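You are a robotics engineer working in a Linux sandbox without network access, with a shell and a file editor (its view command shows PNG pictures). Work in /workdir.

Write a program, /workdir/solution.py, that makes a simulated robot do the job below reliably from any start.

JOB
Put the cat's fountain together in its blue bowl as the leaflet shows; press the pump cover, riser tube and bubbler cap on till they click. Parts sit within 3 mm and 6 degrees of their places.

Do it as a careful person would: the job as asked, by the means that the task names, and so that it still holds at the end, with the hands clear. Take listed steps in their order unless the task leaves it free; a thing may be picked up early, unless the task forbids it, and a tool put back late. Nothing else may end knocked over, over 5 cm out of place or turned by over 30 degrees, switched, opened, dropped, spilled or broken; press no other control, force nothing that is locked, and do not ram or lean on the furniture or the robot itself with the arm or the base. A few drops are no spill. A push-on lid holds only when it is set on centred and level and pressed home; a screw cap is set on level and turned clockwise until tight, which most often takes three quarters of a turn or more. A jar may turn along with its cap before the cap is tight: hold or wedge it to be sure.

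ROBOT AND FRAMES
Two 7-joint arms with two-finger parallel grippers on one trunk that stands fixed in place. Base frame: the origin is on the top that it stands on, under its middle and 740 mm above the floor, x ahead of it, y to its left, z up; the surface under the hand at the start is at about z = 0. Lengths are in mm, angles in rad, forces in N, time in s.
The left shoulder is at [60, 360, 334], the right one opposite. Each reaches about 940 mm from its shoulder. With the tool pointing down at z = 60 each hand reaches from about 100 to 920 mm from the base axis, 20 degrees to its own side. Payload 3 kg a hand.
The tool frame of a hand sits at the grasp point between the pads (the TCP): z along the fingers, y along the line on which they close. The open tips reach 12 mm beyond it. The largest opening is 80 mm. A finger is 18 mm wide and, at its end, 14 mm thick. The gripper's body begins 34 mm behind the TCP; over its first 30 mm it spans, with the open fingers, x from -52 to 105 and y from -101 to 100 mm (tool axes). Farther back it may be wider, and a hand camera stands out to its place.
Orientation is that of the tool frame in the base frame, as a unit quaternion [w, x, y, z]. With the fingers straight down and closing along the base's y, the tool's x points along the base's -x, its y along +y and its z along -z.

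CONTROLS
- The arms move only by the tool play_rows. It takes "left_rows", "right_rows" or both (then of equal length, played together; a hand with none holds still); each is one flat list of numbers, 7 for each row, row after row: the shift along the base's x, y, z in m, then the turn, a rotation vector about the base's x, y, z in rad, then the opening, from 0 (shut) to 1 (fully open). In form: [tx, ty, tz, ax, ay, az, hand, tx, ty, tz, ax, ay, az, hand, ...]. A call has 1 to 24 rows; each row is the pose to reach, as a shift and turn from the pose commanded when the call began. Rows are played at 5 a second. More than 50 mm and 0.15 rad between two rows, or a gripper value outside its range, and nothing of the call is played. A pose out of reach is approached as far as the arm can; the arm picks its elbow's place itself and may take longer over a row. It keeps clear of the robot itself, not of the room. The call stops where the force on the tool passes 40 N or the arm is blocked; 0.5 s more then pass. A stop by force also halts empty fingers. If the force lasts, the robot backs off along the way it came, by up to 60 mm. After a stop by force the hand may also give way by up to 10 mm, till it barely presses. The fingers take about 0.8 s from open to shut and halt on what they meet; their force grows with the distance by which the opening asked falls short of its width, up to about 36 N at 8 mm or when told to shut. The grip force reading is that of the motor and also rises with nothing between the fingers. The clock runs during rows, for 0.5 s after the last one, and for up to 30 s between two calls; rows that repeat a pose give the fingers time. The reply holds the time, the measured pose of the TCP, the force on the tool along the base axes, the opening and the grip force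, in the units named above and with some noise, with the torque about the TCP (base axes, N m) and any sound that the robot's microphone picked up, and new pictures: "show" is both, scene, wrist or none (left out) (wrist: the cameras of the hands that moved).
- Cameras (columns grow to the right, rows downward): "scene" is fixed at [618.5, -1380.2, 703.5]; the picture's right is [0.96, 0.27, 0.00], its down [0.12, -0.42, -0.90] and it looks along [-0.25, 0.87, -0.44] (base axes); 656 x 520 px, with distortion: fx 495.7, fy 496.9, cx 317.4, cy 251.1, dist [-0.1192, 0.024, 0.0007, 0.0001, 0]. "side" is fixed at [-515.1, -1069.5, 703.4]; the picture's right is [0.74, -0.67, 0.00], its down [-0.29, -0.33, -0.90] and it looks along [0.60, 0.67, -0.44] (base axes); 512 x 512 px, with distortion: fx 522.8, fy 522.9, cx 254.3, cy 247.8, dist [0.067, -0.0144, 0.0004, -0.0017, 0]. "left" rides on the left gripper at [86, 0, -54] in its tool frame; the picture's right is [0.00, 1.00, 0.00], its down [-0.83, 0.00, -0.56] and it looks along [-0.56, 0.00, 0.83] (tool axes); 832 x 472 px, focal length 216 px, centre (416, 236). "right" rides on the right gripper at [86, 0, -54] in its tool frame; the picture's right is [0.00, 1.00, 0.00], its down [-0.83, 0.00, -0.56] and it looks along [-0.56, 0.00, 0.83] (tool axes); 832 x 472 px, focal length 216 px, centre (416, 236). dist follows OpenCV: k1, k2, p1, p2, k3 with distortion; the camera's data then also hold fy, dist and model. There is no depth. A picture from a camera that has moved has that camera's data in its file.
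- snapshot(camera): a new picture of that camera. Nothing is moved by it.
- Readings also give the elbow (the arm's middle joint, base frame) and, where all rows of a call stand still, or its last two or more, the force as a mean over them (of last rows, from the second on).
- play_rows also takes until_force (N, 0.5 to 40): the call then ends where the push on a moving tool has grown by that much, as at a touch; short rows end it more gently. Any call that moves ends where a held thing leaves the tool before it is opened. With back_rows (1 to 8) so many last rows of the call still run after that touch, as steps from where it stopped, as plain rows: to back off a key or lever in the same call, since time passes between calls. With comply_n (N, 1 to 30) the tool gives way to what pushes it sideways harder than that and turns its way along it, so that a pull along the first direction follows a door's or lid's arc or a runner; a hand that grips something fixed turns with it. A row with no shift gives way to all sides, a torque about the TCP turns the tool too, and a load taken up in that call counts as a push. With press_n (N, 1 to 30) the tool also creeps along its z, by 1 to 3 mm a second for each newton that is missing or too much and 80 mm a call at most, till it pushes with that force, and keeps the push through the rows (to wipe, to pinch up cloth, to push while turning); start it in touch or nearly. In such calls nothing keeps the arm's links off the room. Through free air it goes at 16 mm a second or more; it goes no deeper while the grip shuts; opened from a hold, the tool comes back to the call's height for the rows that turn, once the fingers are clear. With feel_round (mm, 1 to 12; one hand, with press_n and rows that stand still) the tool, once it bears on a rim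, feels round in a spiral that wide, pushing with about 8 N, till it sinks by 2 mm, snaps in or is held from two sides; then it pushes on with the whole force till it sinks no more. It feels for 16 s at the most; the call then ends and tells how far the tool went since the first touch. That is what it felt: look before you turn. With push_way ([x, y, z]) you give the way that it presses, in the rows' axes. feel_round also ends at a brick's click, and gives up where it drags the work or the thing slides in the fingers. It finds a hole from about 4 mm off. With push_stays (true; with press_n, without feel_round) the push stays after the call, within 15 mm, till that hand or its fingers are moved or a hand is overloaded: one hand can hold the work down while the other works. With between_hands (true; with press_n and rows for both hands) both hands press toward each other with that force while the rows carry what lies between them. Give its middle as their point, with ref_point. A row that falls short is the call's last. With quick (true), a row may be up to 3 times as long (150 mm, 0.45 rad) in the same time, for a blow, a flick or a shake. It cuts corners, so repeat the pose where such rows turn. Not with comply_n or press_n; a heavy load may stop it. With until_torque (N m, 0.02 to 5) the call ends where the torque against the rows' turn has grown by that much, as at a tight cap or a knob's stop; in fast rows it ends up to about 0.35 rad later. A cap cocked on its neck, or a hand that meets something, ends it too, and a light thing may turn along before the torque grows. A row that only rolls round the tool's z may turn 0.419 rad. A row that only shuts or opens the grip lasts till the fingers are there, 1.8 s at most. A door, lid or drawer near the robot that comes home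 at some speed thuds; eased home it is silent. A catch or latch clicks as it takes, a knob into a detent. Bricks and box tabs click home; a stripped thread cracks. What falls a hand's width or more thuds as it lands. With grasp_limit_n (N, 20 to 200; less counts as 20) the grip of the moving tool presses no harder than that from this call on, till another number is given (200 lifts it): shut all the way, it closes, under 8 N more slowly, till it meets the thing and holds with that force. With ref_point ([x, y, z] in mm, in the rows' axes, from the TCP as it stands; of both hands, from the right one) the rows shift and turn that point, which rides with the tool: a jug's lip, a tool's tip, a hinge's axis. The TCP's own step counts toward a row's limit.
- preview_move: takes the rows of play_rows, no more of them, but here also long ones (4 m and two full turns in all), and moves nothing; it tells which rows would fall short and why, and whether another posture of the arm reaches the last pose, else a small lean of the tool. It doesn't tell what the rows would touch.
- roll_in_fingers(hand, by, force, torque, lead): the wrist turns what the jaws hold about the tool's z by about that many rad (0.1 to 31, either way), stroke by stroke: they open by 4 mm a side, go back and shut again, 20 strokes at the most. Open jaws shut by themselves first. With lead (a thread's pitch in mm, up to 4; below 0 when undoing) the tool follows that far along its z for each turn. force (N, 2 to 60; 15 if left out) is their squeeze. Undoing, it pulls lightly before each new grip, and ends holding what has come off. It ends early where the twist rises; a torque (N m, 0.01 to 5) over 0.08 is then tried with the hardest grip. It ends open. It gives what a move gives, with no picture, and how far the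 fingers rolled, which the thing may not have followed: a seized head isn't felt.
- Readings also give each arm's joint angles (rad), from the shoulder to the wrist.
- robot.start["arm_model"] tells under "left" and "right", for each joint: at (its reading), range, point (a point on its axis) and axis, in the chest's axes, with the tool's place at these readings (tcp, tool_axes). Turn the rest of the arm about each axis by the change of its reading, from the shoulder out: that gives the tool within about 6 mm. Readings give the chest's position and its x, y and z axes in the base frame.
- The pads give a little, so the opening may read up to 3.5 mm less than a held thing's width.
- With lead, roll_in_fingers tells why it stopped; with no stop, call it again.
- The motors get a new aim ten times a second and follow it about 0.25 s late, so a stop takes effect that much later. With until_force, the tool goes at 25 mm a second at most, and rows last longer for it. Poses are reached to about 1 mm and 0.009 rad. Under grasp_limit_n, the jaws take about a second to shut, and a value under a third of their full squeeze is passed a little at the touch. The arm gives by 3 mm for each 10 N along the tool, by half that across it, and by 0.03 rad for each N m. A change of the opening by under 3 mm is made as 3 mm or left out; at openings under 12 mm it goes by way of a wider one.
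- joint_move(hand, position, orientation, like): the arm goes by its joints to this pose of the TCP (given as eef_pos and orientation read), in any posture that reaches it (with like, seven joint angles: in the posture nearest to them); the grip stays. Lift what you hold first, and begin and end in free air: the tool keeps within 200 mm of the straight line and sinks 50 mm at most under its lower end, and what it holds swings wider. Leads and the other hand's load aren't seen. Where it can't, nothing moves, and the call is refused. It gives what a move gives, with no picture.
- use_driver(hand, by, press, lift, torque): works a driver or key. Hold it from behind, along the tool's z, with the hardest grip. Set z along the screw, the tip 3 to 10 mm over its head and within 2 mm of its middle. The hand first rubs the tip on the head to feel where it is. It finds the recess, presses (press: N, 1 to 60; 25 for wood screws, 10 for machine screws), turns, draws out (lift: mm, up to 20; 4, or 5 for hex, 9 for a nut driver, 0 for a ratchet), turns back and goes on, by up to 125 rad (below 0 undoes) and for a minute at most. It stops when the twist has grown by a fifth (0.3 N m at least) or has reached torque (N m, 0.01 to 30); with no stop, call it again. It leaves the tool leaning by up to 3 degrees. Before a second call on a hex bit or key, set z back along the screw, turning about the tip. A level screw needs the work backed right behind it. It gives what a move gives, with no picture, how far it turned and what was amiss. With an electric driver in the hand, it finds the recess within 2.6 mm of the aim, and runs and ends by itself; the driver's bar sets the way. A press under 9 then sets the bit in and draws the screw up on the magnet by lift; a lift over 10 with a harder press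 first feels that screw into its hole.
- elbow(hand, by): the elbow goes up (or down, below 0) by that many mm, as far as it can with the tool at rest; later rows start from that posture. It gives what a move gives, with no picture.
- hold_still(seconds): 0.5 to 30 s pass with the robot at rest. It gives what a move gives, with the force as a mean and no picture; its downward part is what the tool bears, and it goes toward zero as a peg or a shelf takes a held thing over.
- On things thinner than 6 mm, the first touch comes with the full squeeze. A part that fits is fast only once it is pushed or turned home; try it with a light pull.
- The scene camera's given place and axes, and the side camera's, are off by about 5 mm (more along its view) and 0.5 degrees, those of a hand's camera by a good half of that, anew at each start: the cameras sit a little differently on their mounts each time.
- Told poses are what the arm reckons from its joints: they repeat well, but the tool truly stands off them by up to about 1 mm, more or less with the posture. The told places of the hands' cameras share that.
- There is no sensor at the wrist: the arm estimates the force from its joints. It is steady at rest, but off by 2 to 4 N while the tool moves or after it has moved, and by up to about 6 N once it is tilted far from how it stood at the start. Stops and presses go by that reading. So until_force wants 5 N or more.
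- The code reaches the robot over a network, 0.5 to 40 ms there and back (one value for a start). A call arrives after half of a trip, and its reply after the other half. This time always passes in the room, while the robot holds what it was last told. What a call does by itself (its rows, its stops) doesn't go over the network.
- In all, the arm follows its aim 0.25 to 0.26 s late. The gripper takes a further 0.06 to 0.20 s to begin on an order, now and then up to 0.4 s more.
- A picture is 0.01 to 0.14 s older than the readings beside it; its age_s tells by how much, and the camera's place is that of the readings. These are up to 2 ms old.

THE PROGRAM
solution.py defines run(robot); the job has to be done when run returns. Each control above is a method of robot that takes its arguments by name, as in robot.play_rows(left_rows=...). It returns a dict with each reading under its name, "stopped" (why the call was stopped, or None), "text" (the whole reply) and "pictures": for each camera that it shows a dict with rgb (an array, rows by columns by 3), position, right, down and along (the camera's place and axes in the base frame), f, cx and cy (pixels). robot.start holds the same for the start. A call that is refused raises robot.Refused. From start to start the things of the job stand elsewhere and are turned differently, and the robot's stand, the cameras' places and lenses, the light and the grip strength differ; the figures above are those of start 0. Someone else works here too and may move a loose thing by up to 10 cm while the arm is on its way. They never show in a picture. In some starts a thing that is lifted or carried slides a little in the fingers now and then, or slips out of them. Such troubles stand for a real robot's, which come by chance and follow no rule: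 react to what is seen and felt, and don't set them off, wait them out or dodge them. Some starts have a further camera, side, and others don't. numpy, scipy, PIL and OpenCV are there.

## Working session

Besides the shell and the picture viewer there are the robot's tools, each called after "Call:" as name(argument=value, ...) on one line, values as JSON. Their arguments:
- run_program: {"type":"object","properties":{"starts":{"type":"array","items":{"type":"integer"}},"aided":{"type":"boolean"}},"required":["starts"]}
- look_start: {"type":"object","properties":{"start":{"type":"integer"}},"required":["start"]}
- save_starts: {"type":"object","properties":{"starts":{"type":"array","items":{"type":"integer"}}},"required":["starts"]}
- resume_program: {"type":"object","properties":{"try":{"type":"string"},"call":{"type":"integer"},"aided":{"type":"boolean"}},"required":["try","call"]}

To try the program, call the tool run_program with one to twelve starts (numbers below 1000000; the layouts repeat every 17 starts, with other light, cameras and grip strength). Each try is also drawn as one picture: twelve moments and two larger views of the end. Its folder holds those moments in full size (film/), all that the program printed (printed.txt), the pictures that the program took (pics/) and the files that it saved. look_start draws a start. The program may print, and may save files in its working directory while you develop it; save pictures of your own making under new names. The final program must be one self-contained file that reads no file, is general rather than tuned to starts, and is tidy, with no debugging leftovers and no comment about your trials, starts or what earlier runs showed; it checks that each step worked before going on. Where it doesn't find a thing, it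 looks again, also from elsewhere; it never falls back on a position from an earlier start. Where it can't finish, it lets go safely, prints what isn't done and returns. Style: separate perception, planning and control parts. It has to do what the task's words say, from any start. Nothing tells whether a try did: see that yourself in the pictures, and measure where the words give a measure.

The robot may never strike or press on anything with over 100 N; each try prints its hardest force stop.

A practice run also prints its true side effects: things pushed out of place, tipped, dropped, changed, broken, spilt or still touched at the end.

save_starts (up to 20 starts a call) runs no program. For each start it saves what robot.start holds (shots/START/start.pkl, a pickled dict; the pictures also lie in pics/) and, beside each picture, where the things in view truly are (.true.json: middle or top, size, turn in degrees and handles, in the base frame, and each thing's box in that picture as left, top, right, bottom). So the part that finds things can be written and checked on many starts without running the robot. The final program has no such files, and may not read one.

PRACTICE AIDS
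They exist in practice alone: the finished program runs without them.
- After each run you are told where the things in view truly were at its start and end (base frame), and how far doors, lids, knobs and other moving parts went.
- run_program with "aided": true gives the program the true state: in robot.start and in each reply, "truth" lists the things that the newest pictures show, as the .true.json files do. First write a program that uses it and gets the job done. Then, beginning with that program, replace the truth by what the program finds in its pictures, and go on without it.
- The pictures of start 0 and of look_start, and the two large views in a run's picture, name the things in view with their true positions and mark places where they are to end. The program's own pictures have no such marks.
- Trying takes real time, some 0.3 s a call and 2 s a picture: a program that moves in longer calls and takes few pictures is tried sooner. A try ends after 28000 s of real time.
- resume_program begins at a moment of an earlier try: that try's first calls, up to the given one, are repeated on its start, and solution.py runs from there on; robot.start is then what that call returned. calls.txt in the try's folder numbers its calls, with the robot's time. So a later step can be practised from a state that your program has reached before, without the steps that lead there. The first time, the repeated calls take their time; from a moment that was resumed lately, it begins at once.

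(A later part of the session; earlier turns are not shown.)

Call:
run_program(starts=[511,513,514,516,519,522,524,526], aided=true)

```text
start 511: the program ran to its end; ended at 1068 s after 689 calls; force stops 0; side effects: none; picture: runs/044_start511/film.png
truly, at the start (base frame, mm): fountain bowl middle [310.0, -350.0, 30.0], turned -90.0 degrees; pump motor middle [173.0, -330.0, 11.0], turned -95.0 degrees; impeller middle [144.0, -457.0, 18.0], turned -72.0 degrees; foam sleeve middle [221.0, -539.0, 13.0], turned -94.0 degrees; filter holder middle [375.0, -560.0, 11.0], turned -65.0 degrees; charcoal cartridge middle [168.0, -647.0, 8.0], turned -88.0 degrees; charcoal cartridge middle [219.0, -732.0, 8.0], turned -55.0 degrees; drinking disc middle [381.0, -145.0, 11.0], turned -98.0 degrees; spout cup middle [97.0, -115.0, 14.0], turned -128.0 degrees; pump cover middle [101.0, -193.0, 15.0], turned -116.0 degrees; riser tube middle [161.0, -573.0, 35.0], turned -73.0 degrees; bubbler cap middle [402.0, -719.0, 8.0], turned -67.0 degrees; impeller stand middle [144.0, -457.0, 6.0], turned -72.0 degrees; yellow t-shirt middle [416.0, 261.0, 2.0], its own corners (two of the hem, then the upper outer ends) [[166.0, 398.0, 2.0], [207.0, 67.0, 2.0], [561.0, 24.0, 3.0], [499.0, 525.0, 3.0]], the middle of its top edge [617.0, 285.0, 2.0], 100% lying open; fountain leaflet middle [604.0, -400.0, 133.0], turned -90.0 degrees
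truly, at the end (base frame, mm): fountain bowl middle [311.0, -350.0, 30.0], turned -91.0 degrees; pump motor middle [311.0, -350.0, 17.0], turned -18.0 degrees; impeller middle [312.0, -350.0, 25.0], turned -179.0 degrees; foam sleeve middle [311.0, -350.0, 19.0], turned -118.0 degrees; filter holder middle [311.0, -350.0, 47.0], turned -88.0 degrees; charcoal cartridge middle [309.0, -295.0, 47.0], turned -80.0 degrees; charcoal cartridge middle [313.0, -405.0, 47.0], turned -82.0 degrees; drinking disc middle [311.0, -350.0, 65.0], turned 121.0 degrees; spout cup middle [311.0, -350.0, 90.0], turned -83.0 degrees; pump cover middle [311.0, -350.0, 39.0], turned 155.0 degrees; riser tube middle [311.0, -350.0, 78.0], turned -39.0 degrees; bubbler cap middle [311.0, -350.0, 113.0], turned -104.0 degrees; yellow t-shirt middle [416.0, 261.0, 2.0], its own corners (two of the hem, then the upper outer ends) [[166.0, 398.0, 2.0], [207.0, 67.0, 2.0], [561.0, 24.0, 3.0], [499.0, 525.0, 3.0]], the middle of its top edge [617.0, 285.0, 2.0], 100% lying open; impeller stand middle [143.0, -458.0, 6.0], turned -72.0 degrees; fountain leaflet middle [604.0, -400.0, 133.0], turned -90.0 degrees; white clothespin middle [235.0, 15.0, 8.0], turned 14.0 degrees
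pump motor: there is no way to grip it
DROP pump cover [ 120. -184.   60.]
pump cover: dropped
DROP foam sleeve [ 276. -410.  101.]
foam sleeve: dropped
DROP riser tube [ 225. -535.  104.]
riser tube: dropped
DROP charcoal cartridge [ 276. -610.  108.]
charcoal cartridge: dropped
charcoal cartridge: it is not where it was seen
DROP drinking disc [ 360. -157.   90.]
drinking disc: dropped
DROP bubbler cap [ 348. -573.   88.]
bubbler cap: dropped
The fountain is assembled.
real 1146 s, robot 1068 s

start 513: the program ran to its end; ended at 572 s after 394 calls; force stops 1, the hardest at 40 N; side effects: none; picture: runs/044_start513/film.png
truly, at the start (base frame, mm): fountain bowl middle [283.0, -348.0, 30.0], turned -91.0 degrees; pump motor middle [142.0, -267.0, 11.0], turned -112.0 degrees; impeller middle [147.0, -453.0, 18.0], turned -83.0 degrees; foam sleeve middle [225.0, -563.0, 13.0], turned -90.0 degrees; filter holder middle [375.0, -560.0, 11.0], turned -65.0 degrees; charcoal cartridge middle [154.0, -559.0, 8.0], turned -70.0 degrees; charcoal cartridge middle [204.0, -673.0, 8.0], turned -73.0 degrees; drinking disc middle [397.0, -120.0, 11.0], turned -97.0 degrees; spout cup middle [138.0, -138.0, 14.0], turned -116.0 degrees; pump cover middle [265.0, -123.0, 15.0], turned -103.0 degrees; riser tube middle [330.0, -722.0, 35.0], turned -93.0 degrees; bubbler cap middle [217.0, -738.0, 8.0], turned -74.0 degrees; fountain leaflet middle [603.0, -408.0, 133.0], turned -90.0 degrees
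truly, at the end (base frame, mm): fountain bowl middle [279.0, -346.0, 30.0], turned -90.0 degrees; pump motor middle [279.0, -346.0, 17.0], turned -114.0 degrees; impeller middle [279.0, -346.0, 25.0], turned -43.0 degrees; foam sleeve middle [279.0, -346.0, 19.0], turned -56.0 degrees; filter holder middle [280.0, -346.0, 47.0], turned 90.0 degrees; charcoal cartridge middle [316.0, -395.0, 51.0], turned -89.0 degrees; charcoal cartridge middle [204.0, -673.0, 8.0], turned -73.0 degrees; drinking disc middle [397.0, -120.0, 11.0], turned -97.0 degrees; spout cup middle [138.0, -138.0, 14.0], turned -116.0 degrees; pump cover middle [279.0, -346.0, 39.0], turned -146.0 degrees; riser tube middle [279.0, -346.0, 78.0], turned 176.0 degrees; bubbler cap middle [217.0, -738.0, 8.0], turned -74.0 degrees; yellow t-shirt middle [416.0, 261.0, 2.0], its own corners (two of the hem, then the upper outer ends) [[166.0, 398.0, 2.0], [207.0, 67.0, 2.0], [561.0, 24.0, 3.0], [499.0, 525.0, 3.0]], the middle of its top edge [617.0, 285.0, 2.0], 100% lying open; impeller stand middle [147.0, -453.0, 6.0], turned -83.0 degrees; fountain leaflet middle [603.0, -408.0, 133.0], turned -90.0 degrees; white clothespin middle [235.0, 15.0, 8.0], turned 14.0 degrees
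DROP riser tube [ 411. -518.  120.]
riser tube: dropped
DROP charcoal cartridge [ 265. -423.  104.]
charcoal cartridge: dropped
charcoal cartridge: there is no way to grip it
charcoal cartridge: there is no way to grip it
charcoal cartridge: there is no way to grip it
charcoal cartridge: there is no way to grip it
charcoal cartridge: there is no way to grip it
charcoal cartridge: there is no way to grip it
Not done: charcoal cartridge, charcoal cartridge, drinking disc, spout cup, bubbler cap
real 660 s, robot 572 s

start 514: the program ran to its end; ended at 1166 s after 809 calls; force stops 1, the hardest at 134 N; side effects: none; picture: runs/044_start514/film.png
truly, at the start (base frame, mm): fountain bowl middle [310.0, -350.0, 30.0], turned -90.0 degrees; pump motor middle [269.0, -221.0, 11.0], turned -97.0 degrees; impeller middle [143.0, -429.0, 18.0], turned -124.0 degrees; foam sleeve middle [222.0, -570.0, 13.0], turned -95.0 degrees; filter holder middle [375.0, -560.0, 11.0], turned -65.0 degrees; charcoal cartridge middle [149.0, -549.0, 8.0], turned -73.0 degrees; charcoal cartridge middle [148.0, -724.0, 8.0], turned -120.0 degrees; drinking disc middle [392.0, -137.0, 11.0], turned -86.0 degrees; spout cup middle [220.0, -71.0, 14.0], turned -93.0 degrees; pump cover middle [233.0, -164.0, 15.0], turned -102.0 degrees; riser tube middle [328.0, -719.0, 35.0], turned -89.0 degrees; bubbler cap middle [303.0, -775.0, 8.0], turned -75.0 degrees; white clothespin middle [235.0, 15.0, 8.0], turned 14.0 degrees; yellow t-shirt middle [416.0, 261.0, 2.0], its own corners (two of the hem, then the upper outer ends) [[166.0, 398.0, 2.0], [207.0, 67.0, 2.0], [561.0, 24.0, 3.0], [499.0, 525.0, 3.0]], the middle of its top edge [617.0, 285.0, 2.0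], 100% lying open
truly, at the end (base frame, mm): fountain bowl middle [307.0, -351.0, 30.0], turned -91.0 degrees; pump motor middle [307.0, -351.0, 17.0], turned 172.0 degrees; foam sleeve middle [307.0, -351.0, 19.0], turned -119.0 degrees; filter holder middle [307.0, -351.0, 47.0], turned -90.0 degrees; charcoal cartridge middle [350.0, -302.0, 47.0], turned -171.0 degrees; charcoal cartridge middle [148.0, -724.0, 8.0], turned -120.0 degrees; drinking disc middle [392.0, -137.0, 11.0], turned -86.0 degrees; spout cup middle [220.0, -71.0, 14.0], turned -93.0 degrees; pump cover middle [307.0, -351.0, 39.0], turned 173.0 degrees; riser tube middle [307.0, -351.0, 78.0], turned -115.0 degrees; bubbler cap middle [303.0, -775.0, 8.0], turned -75.0 degrees; yellow t-shirt middle [416.0, 261.0, 2.0], its own corners (two of the hem, then the upper outer ends) [[166.0, 398.0, 2.0], [207.0, 67.0, 2.0], [561.0, 24.0, 3.0], [499.0, 525.0, 3.0]], the middle of its top edge [617.0, 285.0, 2.0], 100% lying open; fountain leaflet middle [604.0, -414.0, 133.0], turned -90.0 degrees; impeller stand middle [144.0, -428.0, 6.0], turned -124.0 degrees; white clothespin middle [235.0, 15.0, 8.0], turned 14.0 degrees; folded blue t-shirt middle [448.0, 672.0, 31.0], turned -89.0 degrees
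DROP impeller [ 256. -438.   69.]
impeller: dropped
DROP pump cover [ 256. -193.   71.]
pump cover: dropped
DROP foam sleeve [ 305. -503.   84.]
foam sleeve: dropped
foam sleeve: it has shifted too far in the fingers
foam sleeve: it has shifted too far in the fingers
foam sleeve: it has shifted too far in the fingers
foam sleeve: it has shifted too far in the fingers
foam sleeve: it has shifted too far in the fingers
DROP riser tube [ 401. -508.  120.]
riser tube: dropped
riser tube: the fingers missed it
DROP charcoal cartridge [ 340. -296.  109.]
charcoal cartridge: dropped
charcoal cartridge: there is no way to grip it
charcoal cartridge: there is no way to grip it
charcoal cartridge: there is no way to grip it
charcoal cartridge: there is no way to grip it
charcoal cartridge: there is no way to grip it
charcoal cartridge: there is no way to grip it
Not done: charcoal cartridge, charcoal cartridge, drinking disc, spout cup, bubbler cap
real 1264 s, robot 1166 s

start 516: the program ran to its end; ended at 1067 s after 692 calls; force stops 0; side effects: none; picture: runs/044_start516/film.png
truly, at the start (base frame, mm): fountain bowl middle [311.0, -349.0, 30.0], turned -90.0 degrees; pump motor middle [268.0, -153.0, 11.0], turned -87.0 degrees; impeller middle [167.0, -494.0, 18.0], turned -110.0 degrees; foam sleeve middle [213.0, -579.0, 13.0], turned -87.0 degrees; filter holder middle [375.0, -560.0, 11.0], turned -65.0 degrees; charcoal cartridge middle [129.0, -559.0, 8.0], turned -75.0 degrees; charcoal cartridge middle [177.0, -726.0, 8.0], turned -99.0 degrees; drinking disc middle [394.0, -135.0, 11.0], turned -94.0 degrees; spout cup middle [141.0, -66.0, 14.0], turned -77.0 degrees; pump cover middle [151.0, -191.0, 15.0], turned -125.0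 degrees; riser tube middle [402.0, -712.0, 35.0], turned -120.0 degrees; bubbler cap middle [205.0, -779.0, 8.0], turned -102.0 degrees; fountain leaflet middle [607.0, -278.0, 133.0], turned -90.0 degrees; white clothespin middle [235.0, 15.0, 8.0], turned 14.0 degrees; yellow t-shirt middle [416.0, 261.0, 2.0], its own corners (two of the hem, then the upper outer ends) [[166.0, 398.0, 2.0], [207.0, 67.0, 2.0], [561.0, 24.0, 3.0], [499.0, 525.0, 3.0]], the middle of its top edge [617.0, 285.0, 2.0], 100% lying open; impeller stand middle [167.0, -494.0, 6.0], turned -110.0 degrees
truly, at the end (base frame, mm): fountain bowl middle [311.0, -349.0, 30.0], turned -90.0 degrees; impeller middle [311.0, -349.0, 25.0], turned -26.0 degrees; foam sleeve middle [310.0, -350.0, 19.0], turned -44.0 degrees; filter holder middle [311.0, -349.0, 47.0], turned -90.0 degrees; charcoal cartridge middle [311.0, -294.0, 47.0], turned -153.0 degrees; charcoal cartridge middle [312.0, -404.0, 47.0], turned -153.0 degrees; drinking disc middle [311.0, -349.0, 65.0], turned -80.0 degrees; spout cup middle [312.0, -349.0, 90.0], turned 135.0 degrees; pump cover middle [311.0, -349.0, 39.0], turned 175.0 degrees; bubbler cap middle [311.0, -349.0, 113.0], turned -164.0 degrees; yellow t-shirt middle [416.0, 261.0, 2.0], its own corners (two of the hem, then the upper outer ends) [[166.0, 398.0, 2.0], [207.0, 67.0, 2.0], [561.0, 24.0, 3.0], [499.0, 525.0, 3.0]], the middle of its top edge [617.0, 285.0, 2.0], 100% lying open; impeller stand middle [167.0, -494.0, 6.0], turned -110.0 degrees; white clothespin middle [235.0, 15.0, 8.0], turned 14.0 degrees; folded blue t-shirt middle [448.0, 672.0, 31.0], turned -89.0 degrees; folded green t-shirt middle [446.0, 675.0, 10.0], turned -91.0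 degrees
DROP pump motor [ 331. -261.  107.]
pump motor: dropped
DROP pump cover [ 217. -211.   75.]
pump cover: dropped
DROP foam sleeve [ 246. -559.   68.]
foam sleeve: dropped
DROP riser tube [ 402. -458.  122.]
riser tube: dropped
DROP charcoal cartridge [ 378. -433.  103.]
charcoal cartridge: dropped
DROP charcoal cartridge [ 221. -602.  113.]
charcoal cartridge: dropped
charcoal cartridge: the right arm was stopped on its way: stopped (right hand): the held thing left the tool; the commanded pose is now the measured one
DROP spout cup [ 243. -118.   80.]
spout cup: dropped
DROP bubbler cap [ 273. -695.   81.]
bubbler cap: dropped
The fountain is assembled.
real 1117 s, robot 1067 s

start 519: the program ran to its end; ended at 823 s after 451 calls; force stops 0; side effects: none; picture: runs/044_start519/film.png
truly, at the start (base frame, mm): fountain bowl middle [310.0, -350.0, 30.0], turned -90.0 degrees; pump motor middle [191.0, -205.0, 11.0], turned -91.0 degrees; impeller middle [134.0, -442.0, 18.0], turned -120.0 degrees; foam sleeve middle [201.0, -554.0, 13.0], turned -92.0 degrees; filter holder middle [375.0, -560.0, 11.0], turned -65.0 degrees; charcoal cartridge middle [94.0, -526.0, 8.0], turned -88.0 degrees; charcoal cartridge middle [172.0, -724.0, 8.0], turned -78.0 degrees; drinking disc middle [398.0, -126.0, 11.0], turned -91.0 degrees; spout cup middle [206.0, -83.0, 14.0], turned -106.0 degrees; pump cover middle [132.0, -228.0, 15.0], turned -78.0 degrees; riser tube middle [382.0, -728.0, 35.0], turned -85.0 degrees; bubbler cap middle [319.0, -799.0, 8.0], turned -90.0 degrees; fountain leaflet middle [604.0, -400.0, 133.0], turned -90.0 degrees; impeller stand middle [134.0, -442.0, 6.0], turned -120.0 degrees
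truly, at the end (base frame, mm): fountain bowl middle [310.0, -350.0, 30.0], turned -90.0 degrees; pump motor middle [311.0, -350.0, 17.0], turned -90.0 degrees; impeller middle [311.0, -350.0, 25.0], turned -31.0 degrees; foam sleeve middle [201.0, -554.0, 13.0], turned -92.0 degrees; filter holder middle [375.0, -560.0, 11.0], turned -65.0 degrees; charcoal cartridge middle [94.0, -526.0, 8.0], turned -88.0 degrees; charcoal cartridge middle [172.0, -724.0, 8.0], turned -78.0 degrees; drinking disc middle [398.0, -126.0, 11.0], turned -91.0 degrees; spout cup middle [206.0, -83.0, 14.0], turned -106.0 degrees; pump cover middle [295.0, -300.0, 20.0], turned 130.0 degrees; riser tube middle [382.0, -728.0, 35.0], turned -85.0 degrees; bubbler cap middle [319.0, -799.0, 8.0], turned -90.0 degrees; yellow t-shirt middle [416.0, 261.0, 2.0], its own corners (two of the hem, then the upper outer ends) [[166.0, 398.0, 2.0], [207.0, 67.0, 2.0], [561.0, 24.0, 3.0], [499.0, 525.0, 3.0]], the middle of its top edge [617.0, 285.0, 2.0], 100% lying open; impeller stand middle [134.0, -442.0, 6.0], turned -120.0 degrees; fountain leaflet middle [604.0, -400.0, 133.0], turned -90.0 degrees; white clothespin middle [235.0, 15.0, 8.0], turned 14.0 degrees
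DROP impeller [ 197. -506.   64.]
impeller: dropped
DROP pump cover [ 288. -266.   95.]
pump cover: dropped
pump cover: it is not to be seen
pump cover: it is not to be seen
pump cover: there is no way to grip it
pump cover: there is no way to grip it
pump cover: there is no way to grip it
pump cover: there is no way to grip it
Not done: pump cover, foam sleeve, riser tube, filter holder, charcoal cartridge, charcoal cartridge, drinking disc, spout cup, bubbler cap
real 912 s, robot 823 s

start 522: the program ran to its end; ended at 1101 s after 872 calls; force stops 0; side effects: none; picture: runs/044_start522/film.png
truly, at the start (base frame, mm): fountain bowl middle [312.0, -346.0, 30.0], turned -89.0 degrees; pump motor middle [179.0, -295.0, 11.0], turned -69.0 degrees; impeller middle [197.0, -480.0, 18.0], turned -86.0 degrees; foam sleeve middle [225.0, -563.0, 13.0], turned -90.0 degrees; filter holder middle [375.0, -560.0, 11.0], turned -65.0 degrees; charcoal cartridge middle [143.0, -654.0, 8.0], turned -121.0 degrees; charcoal cartridge middle [175.0, -751.0, 8.0], turned -65.0 degrees; drinking disc middle [367.0, -126.0, 11.0], turned -91.0 degrees; spout cup middle [136.0, -82.0, 14.0], turned -105.0 degrees; pump cover middle [175.0, -227.0, 15.0], turned -98.0 degrees; riser tube middle [168.0, -581.0, 35.0], turned -80.0 degrees; bubbler cap middle [390.0, -725.0, 8.0], turned -87.0 degrees; fountain leaflet middle [604.0, -400.0, 133.0], turned -90.0 degrees
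truly, at the end (base frame, mm): fountain bowl middle [314.0, -346.0, 30.0], turned -88.0 degrees; pump motor middle [314.0, -345.0, 17.0], turned 34.0 degrees; impeller middle [314.0, -345.0, 25.0], turned 20.0 degrees; foam sleeve middle [314.0, -346.0, 19.0], turned -30.0 degrees; filter holder middle [314.0, -346.0, 47.0], turned -90.0 degrees; charcoal cartridge middle [314.0, -401.0, 47.0], turned 4.0 degrees; charcoal cartridge middle [313.0, -291.0, 47.0], turned -118.0 degrees; drinking disc middle [314.0, -345.0, 65.0], turned -59.0 degrees; spout cup middle [314.0, -345.0, 90.0], turned 47.0 degrees; pump cover middle [314.0, -345.0, 39.0], turned -68.0 degrees; riser tube middle [314.0, -345.0, 78.0], turned -19.0 degrees; bubbler cap middle [382.0, -622.0, 8.0], turned 22.0 degrees; yellow t-shirt middle [416.0, 261.0, 2.0], its own corners (two of the hem, then the upper outer ends) [[166.0, 398.0, 2.0], [207.0, 67.0, 2.0], [561.0, 24.0, 3.0], [499.0, 525.0, 3.0]], the middle of its top edge [617.0, 285.0, 2.0], 100% lying open; impeller stand middle [197.0, -480.0, 6.0], turned -86.0 degrees; fountain leaflet middle [604.0, -400.0, 133.0], turned -90.0 degrees; white clothespin middle [235.0, 15.0, 8.0], turned 14.0 degrees
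DROP foam sleeve [ 268. -507.   90.]
foam sleeve: dropped
DROP charcoal cartridge [ 218. -677.  112.]
charcoal cartridge: dropped
DROP drinking disc [ 394. -208.  112.]
drinking disc: dropped
spout cup: it is not where it was seen
DROP bubbler cap [ 360. -648.   89.]
bubbler cap: dropped
bubbler cap: it does not go into its seat
bubbler cap: it does not go into its seat
bubbler cap: it does not go into its seat
bubbler cap: it does not go into its seat
bubbler cap: it does not go into its seat
bubbler cap: it does not go into its seat
Not done: bubbler cap
real 1385 s, robot 1101 s

start 524: the program ran to its end; ended at 628 s after 431 calls; force stops 0; side effects: none; picture: runs/044_start524/film.png
truly, at the start (base frame, mm): fountain bowl middle [310.0, -350.0, 30.0], turned -90.0 degrees; pump motor middle [154.0, -266.0, 11.0], turned -105.0 degrees; impeller middle [152.0, -415.0, 18.0], turned -96.0 degrees; foam sleeve middle [203.0, -546.0, 13.0], turned -100.0 degrees; filter holder middle [375.0, -560.0, 11.0], turned -65.0 degrees; charcoal cartridge middle [194.0, -631.0, 8.0], turned -87.0 degrees; charcoal cartridge middle [105.0, -701.0, 8.0], turned -107.0 degrees; drinking disc middle [378.0, -125.0, 11.0], turned -83.0 degrees; spout cup middle [111.0, -103.0, 14.0], turned -91.0 degrees; pump cover middle [207.0, -198.0, 15.0], turned -56.0 degrees; riser tube middle [212.0, -701.0, 35.0], turned -109.0 degrees; bubbler cap middle [222.0, -764.0, 8.0], turned -108.0 degrees; fountain leaflet middle [606.0, -403.0, 133.0], turned -90.0 degrees; white clothespin middle [235.0, 15.0, 8.0], turned 14.0 degrees; impeller stand middle [152.0, -415.0, 6.0], turned -96.0 degrees
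truly, at the end (base frame, mm): fountain bowl middle [314.0, -352.0, 30.0], turned -91.0 degrees; foam sleeve middle [314.0, -353.0, 19.0], turned -68.0 degrees; filter holder middle [314.0, -353.0, 47.0], turned -91.0 degrees; charcoal cartridge middle [315.0, -298.0, 47.0], turned -82.0 degrees; charcoal cartridge middle [314.0, -408.0, 47.0], turned 2.0 degrees; drinking disc middle [314.0, -353.0, 65.0], turned 140.0 degrees; spout cup middle [315.0, -353.0, 90.0], turned -76.0 degrees; pump cover middle [315.0, -353.0, 39.0], turned -132.0 degrees; riser tube middle [315.0, -353.0, 78.0], turned 161.0 degrees; bubbler cap middle [315.0, -353.0, 113.0], turned -149.0 degrees; yellow t-shirt middle [416.0, 261.0, 2.0], its own corners (two of the hem, then the upper outer ends) [[166.0, 398.0, 2.0], [207.0, 67.0, 2.0], [561.0, 24.0, 3.0], [499.0, 525.0, 3.0]], the middle of its top edge [617.0, 285.0, 2.0], 100% lying open; fountain leaflet middle [606.0, -403.0, 133.0], turned -90.0 degrees; impeller stand middle [152.0, -415.0, 6.0], turned -96.0 degrees; white clothespin middle [235.0, 15.0, 8.0], turned 14.0 degrees; folded blue t-shirt middle [448.0, 672.0, 31.0], turned -89.0 degrees; folded green t-shirt middle [446.0, 675.0, 10.0], turned -91.0 degrees
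DROP drinking disc [ 385. -166.  104.]
drinking disc: dropped
DROP bubbler cap [ 244. -694.   64.]
bubbler cap: dropped
bubbler cap: it is not where it was seen
The fountain is assembled.
real 710 s, robot 628 s

start 526: the program ran to its end; ended at 545 s after 355 calls; force stops 0; side effects: none; picture: runs/044_start526/film.png
truly, at the start (base frame, mm): fountain bowl middle [310.0, -350.0, 30.0], turned -90.0 degrees; pump motor middle [167.0, -311.0, 11.0], turned -119.0 degrees; impeller middle [152.0, -414.0, 18.0], turned -108.0 degrees; foam sleeve middle [225.0, -563.0, 13.0], turned -90.0 degrees; filter holder middle [375.0, -560.0, 11.0], turned -65.0 degrees; charcoal cartridge middle [155.0, -561.0, 8.0], turned -111.0 degrees; charcoal cartridge middle [166.0, -668.0, 8.0], turned -111.0 degrees; drinking disc middle [375.0, -140.0, 11.0], turned -91.0 degrees; spout cup middle [147.0, -149.0, 14.0], turned -73.0 degrees; pump cover middle [253.0, -128.0, 15.0], turned -90.0 degrees; riser tube middle [229.0, -669.0, 35.0], turned -112.0 degrees; bubbler cap middle [358.0, -793.0, 8.0], turned -118.0 degrees; white clothespin middle [235.0, 15.0, 8.0], turned 14.0 degrees; yellow t-shirt middle [416.0, 261.0, 2.0], its own corners (two of the hem, then the upper outer ends) [[166.0, 398.0, 2.0], [207.0, 67.0, 2.0], [561.0, 24.0, 3.0], [499.0, 525.0, 3.0]], the middle of its top edge [617.0, 285.0, 2.0], 100% lying open; fountain leaflet middle [604.0, -400.0, 133.0], turned -90.0 degrees
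truly, at the end (base frame, mm): fountain bowl middle [314.0, -352.0, 30.0], turned -92.0 degrees; foam sleeve middle [314.0, -352.0, 19.0], turned -31.0 degrees; filter holder middle [375.0, -560.0, 11.0], turned -65.0 degrees; charcoal cartridge middle [155.0, -561.0, 8.0], turned -111.0 degrees; charcoal cartridge middle [166.0, -668.0, 8.0], turned -111.0 degrees; drinking disc middle [375.0, -140.0, 11.0], turned -91.0 degrees; spout cup middle [147.0, -149.0, 14.0], turned -73.0 degrees; pump cover middle [314.0, -352.0, 39.0], turned -151.0 degrees; riser tube middle [319.0, -398.0, 15.0], turned 120.0 degrees; bubbler cap middle [358.0, -793.0, 8.0], turned -118.0 degrees; yellow t-shirt middle [416.0, 261.0, 2.0], its own corners (two of the hem, then the upper outer ends) [[166.0, 398.0, 2.0], [207.0, 67.0, 2.0], [561.0, 24.0, 3.0], [499.0, 525.0, 3.0]], the middle of its top edge [617.0, 285.0, 2.0], 100% lying open; fountain leaflet middle [604.0, -400.0, 133.0], turned -90.0 degrees; impeller stand middle [152.0, -415.0, 6.0], turned -108.0 degrees; white clothespin middle [235.0, 15.0, 8.0], turned 14.0 degrees; folded blue t-shirt middle [448.0, 672.0, 31.0], turned -89.0 degrees; folded green t-shirt middle [446.0, 675.0, 10.0], turned -91.0 degrees
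DROP riser tube [ 288. -422.  129.]
riser tube: dropped
riser tube: there is no way to grip it
riser tube: there is no way to grip it
riser tube: there is no way to grip it
riser tube: there is no way to grip it
riser tube: there is no way to grip it
riser tube: there is no way to grip it
Not done: riser tube, filter holder, charcoal cartridge, charcoal cartridge, drinking disc, spout cup, bubbler cap
real 628 s, robot 545 s
```

```bash
cd /workdir
for s in 514 513; do grep -n -B12 -A6 "passed its limit" runs/044_start$s/log.txt | sed -E "s/play_rows r //; s/  +/ /g; s/\[ /[/g; s/'//g" | cut -c1-330; echo; done
```

```text
680-482 joint_move r t 691.7 [514.9, -343.9, 281.0] q [-0.26, -0.36, 0.39, 2.74, 1.13, 0.27, -0.58] F [2.2, 0.8, -0.8] w 67.0 0.2 
681-483 joint_move r t 693.3 [457.5, -490.8, 155.3] q [-0.51, -0.0, 0.39, 2.66, 1.81, 0.0, -0.68] F [3.5, 0.0, -0.7] w 67.0 0.1 
682-484 joint_move r t 694.9 [301.9, -496.5, 49.4] q [-0.9, 0.36, 0.56, 2.6, 2.43, -0.3, -0.71] F [-0.1, -0.6, 0.1] w 67.0 0.1 
683-485 snapshot s485_fetch_sleeve
684- # confirm sleev [302.2 -497.6 2. ] tilt4.1 s0.83 T[301.0, -497.0] z-1.0 t4
685-486 t 696.7 [302.0, -497.2, 23.4] q [-0.73, 0.42, 0.41, 2.6, 2.34, -0.22, -0.6] F [-0.1, 0.6, 0.3] w 67.0 0.0 {until_force: 10} 
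686-487 t 697.8 [301.9, -497.2, 23.5] q [-0.73, 0.41, 0.41, 2.6, 2.34, -0.22, -0.6] F [0.1, 0.8, 0.6] w 46.1 4.1 {grasp_limit_n: 40} stopped in row 1 (right hand): the held thing left the tool; the commanded pose is now the 
687-488 hold_still r t 700.3 [302.1, -497.2, 23.8] q [-0.73, 0.41, 0.41, 2.6, 2.34, -0.22, -0.6] F [0.2, 0.4, 0.7] w 46.1 19.4 {seconds: 2.0} 
688-489 hold_still r t 701.3 [302.1, -497.2, 23.7] q [-0.73, 0.41, 0.41, 2.6, 2.34, -0.22, -0.6] F [0.0, 0.4, 0.3] w 48.9 2.4 {seconds: 0.5} 
689-490 hold_still r t 702.4 [302.1, -497.2, 23.7] q [-0.73, 0.41, 0.41, 2.6, 2.34, -0.22, -0.6] F [-0.1, 0.3, 0.1] w 48.8 2.0 {seconds: 0.5} 
690-491 t 703.3 [302.0, -497.2, 23.7] q [-0.73, 0.41, 0.41, 2.6, 2.34, -0.22, -0.6] F [-0.1, 0.5, 0.4] w 66.8 0.1 
691-492 t 704.2 [302.0, -497.5, 23.4] q [-0.76, 0.42, 0.46, 2.62, 2.24, -0.22, -0.7] F [0.3, 0.0, 0.1] w 66.8 0.0 {until_force: 10} 
692:493 t 705.4 [302.4, -497.3, 23.3] q [-0.74, 0.41, 0.44, 2.62, 2.24, -0.22, -0.69] F [1.1, 0.6, 0.4] w 48.9 0.1 {grasp_limit_n: 40} stopped in row 1 (right hand): the force on the tool passed its limit at 134 N (the readin 
693-494 hold_still r t 707.9 [302.4, -497.4, 23.2] q [-0.75, 0.41, 0.44, 2.62, 2.24, -0.22, -0.69] F [1.2, 0.4, 0.4] w 48.1 1.8 {seconds: 2.0} 
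694-495 hold_still r t 708.9 [302.4, -497.4, 23.2] q [-0.75, 0.41, 0.44, 2.62, 2.24, -0.22, -0.69] F [1.1, 0.6, 0.3] w 48.1 2.4 {seconds: 0.5} 
695-496 hold_still r t 710.0 [302.4, -497.4, 23.2] q [-0.75, 0.41, 0.44, 2.62, 2.24, -0.22, -0.69] F [1.1, 0.5, 0.2] w 48.1 1.8 {seconds: 0.5} 
696-497 t 711.3 [301.7, -497.4, 49.1] q [-0.93, 0.37, 0.59, 2.61, 2.4, -0.3, -0.69] F [0.3, 1.0, -1.0] w 48.1 1.8 
697- # route 2 True
698-498 joint_move r t 712.7 [303.0, -497.5, 107.8] q [-1.24, 0.23, 0.84, 2.57, 2.73, -0.45, -1.09] F [-0.2, 0.1, 0.4] w 48.1 1.7 

198- # route 2 True
199-139 joint_move r t 214.4 [267.5, -239.3, 98.7] q [-0.21, 0.16, 0.84, 2.69, 2.8, -0.37, 0.83] F [-1.1, 2.8, -0.3] w 30.6 39.2 
200-140 joint_move r t 216.1 [279.6, -345.7, 85.3] q [-0.79, 0.18, 1.04, 2.78, 2.58, -0.31, 1.03] F [-0.3, 2.9, 0.9] w 30.6 39.2 
201-141 snapshot s141_aim_cover
202- # watch_held cover in grip [-0.67 -0.77 -0.37] [0. 0.03] s0.69 0.69
203- # aim [280.1 -345.6 23.9] | bowl [279.6 -345.5 -0.1] tilt0.0 s0.70; bowl [279.6 -345.5 -0.1] tilt0.0 s0.70; motor [280.1 -345.6 5.8] tilt0.0 s0.61
204-142 t 218.2 [279.9, -345.7, 52.0] q [-0.34, 0.25, 0.67, 2.82, 2.29, -0.2, 1.42] F [0.3, 0.7, 1.3] w 30.6 38.6 {until_force: 10} 
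205-143 snapshot s143_aim_cover
206- # watch_held cover in grip [-0.44 -1. -0.18] [-0.09 0.17] s0.74 0.73
207- # aim [280.1 -345.3 24. ] | bowl [279.6 -345.2 -0. ] tilt0.0 s0.68; bowl [279.6 -345.2 -0. ] tilt0.0 s0.68; motor [280.1 -345.3 6. ] tilt0.0 s0.63
208-144 t 219.3 [279.5, -346.2, 46.6] q [-0.19, 0.24, 0.54, 2.83, 2.24, -0.16, 1.5] F [0.6, 1.2, 0.8] w 30.6 39.0 
209-145 t 221.0 [279.1, -346.1, 41.6] q [-0.1, 0.25, 0.46, 2.84, 2.2, -0.14, 1.54] F [1.1, 0.5, 13.3] w 30.6 38.9 {until_force: 15} 
210:146 t 222.0 [278.7, -345.7, 40.4] q [-0.09, 0.25, 0.45, 2.84, 2.2, -0.13, 1.54] F [0.3, 0.4, 0.9] w 30.6 38.9 {press_n: 17, push_way: [0, 0, -1]} stopped in row 3 (right hand): the force on the tool passed its limit at 40 N (the reading [heard: snap]
211-147 t 222.9 [278.7, -345.7, 40.3] q [-0.09, 0.25, 0.45, 2.84, 2.2, -0.13, 1.54] F [0.4, 0.2, 0.2] w 40.7 0.0 
212-148 t 224.4 [278.5, -346.4, 85.4] q [-0.83, 0.19, 1.08, 2.79, 2.56, -0.31, 1.07] F [-0.3, 1.5, 0.0] w 40.7 0.1 
213-149 snapshot s149_check_seated_cover
214- # check_seated cover [279.9 -344.9 24.1] tilt0.2 s0.85; cover [279.9 -344.9 24.1] tilt0.2 s0.85 T[279.0, -346.0] z24.0 t0
215- # fitting ===== sleev [225.6 -561.8 -0. ] tilt0.0 s0.75 lean 0 h 135 180 roll 0 put [280. -345. 6.] q [-1.22 0.33 0.52 2.65 2.48 -0.26 0.71] [-0.91 0.17 1.15 2.77 2.64 -0.33 0.71]
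216-150 t 226.3 [278.7, -346.2, 85.2] q [-0.82, 0.2, 1.08, 2.79, 2.56, -0.31, 1.07] F [-0.5, 1.7, 0.0] w 66.7 0.0 
```

```bash
cd /workdir && wc -l src/*.py && ls runs | tail -30
```

```text
   117 src/a_head.py
   307 src/b_shape.py
   136 src/c1_view.py
   237 src/c2_fit.py
   145 src/c3_survey.py
   313 src/d1_plan.py
   292 src/d2_handling.py
   137 src/e_control.py
   427 src/f_job.py
  2111 total
038_start408
038_start409
038_start410
038_start411
038_start412
038_start413
038_start414
039_start415
039_start416
039_start417
039_start418
039_start419
039_start420
039_start421
039_start423
039_start424
039_start425
039_start426
040_start426
041_start426
042_start426
043_start426
044_start511
044_start513
044_start514
044_start516
044_start519
044_start522
044_start524
044_start526
```

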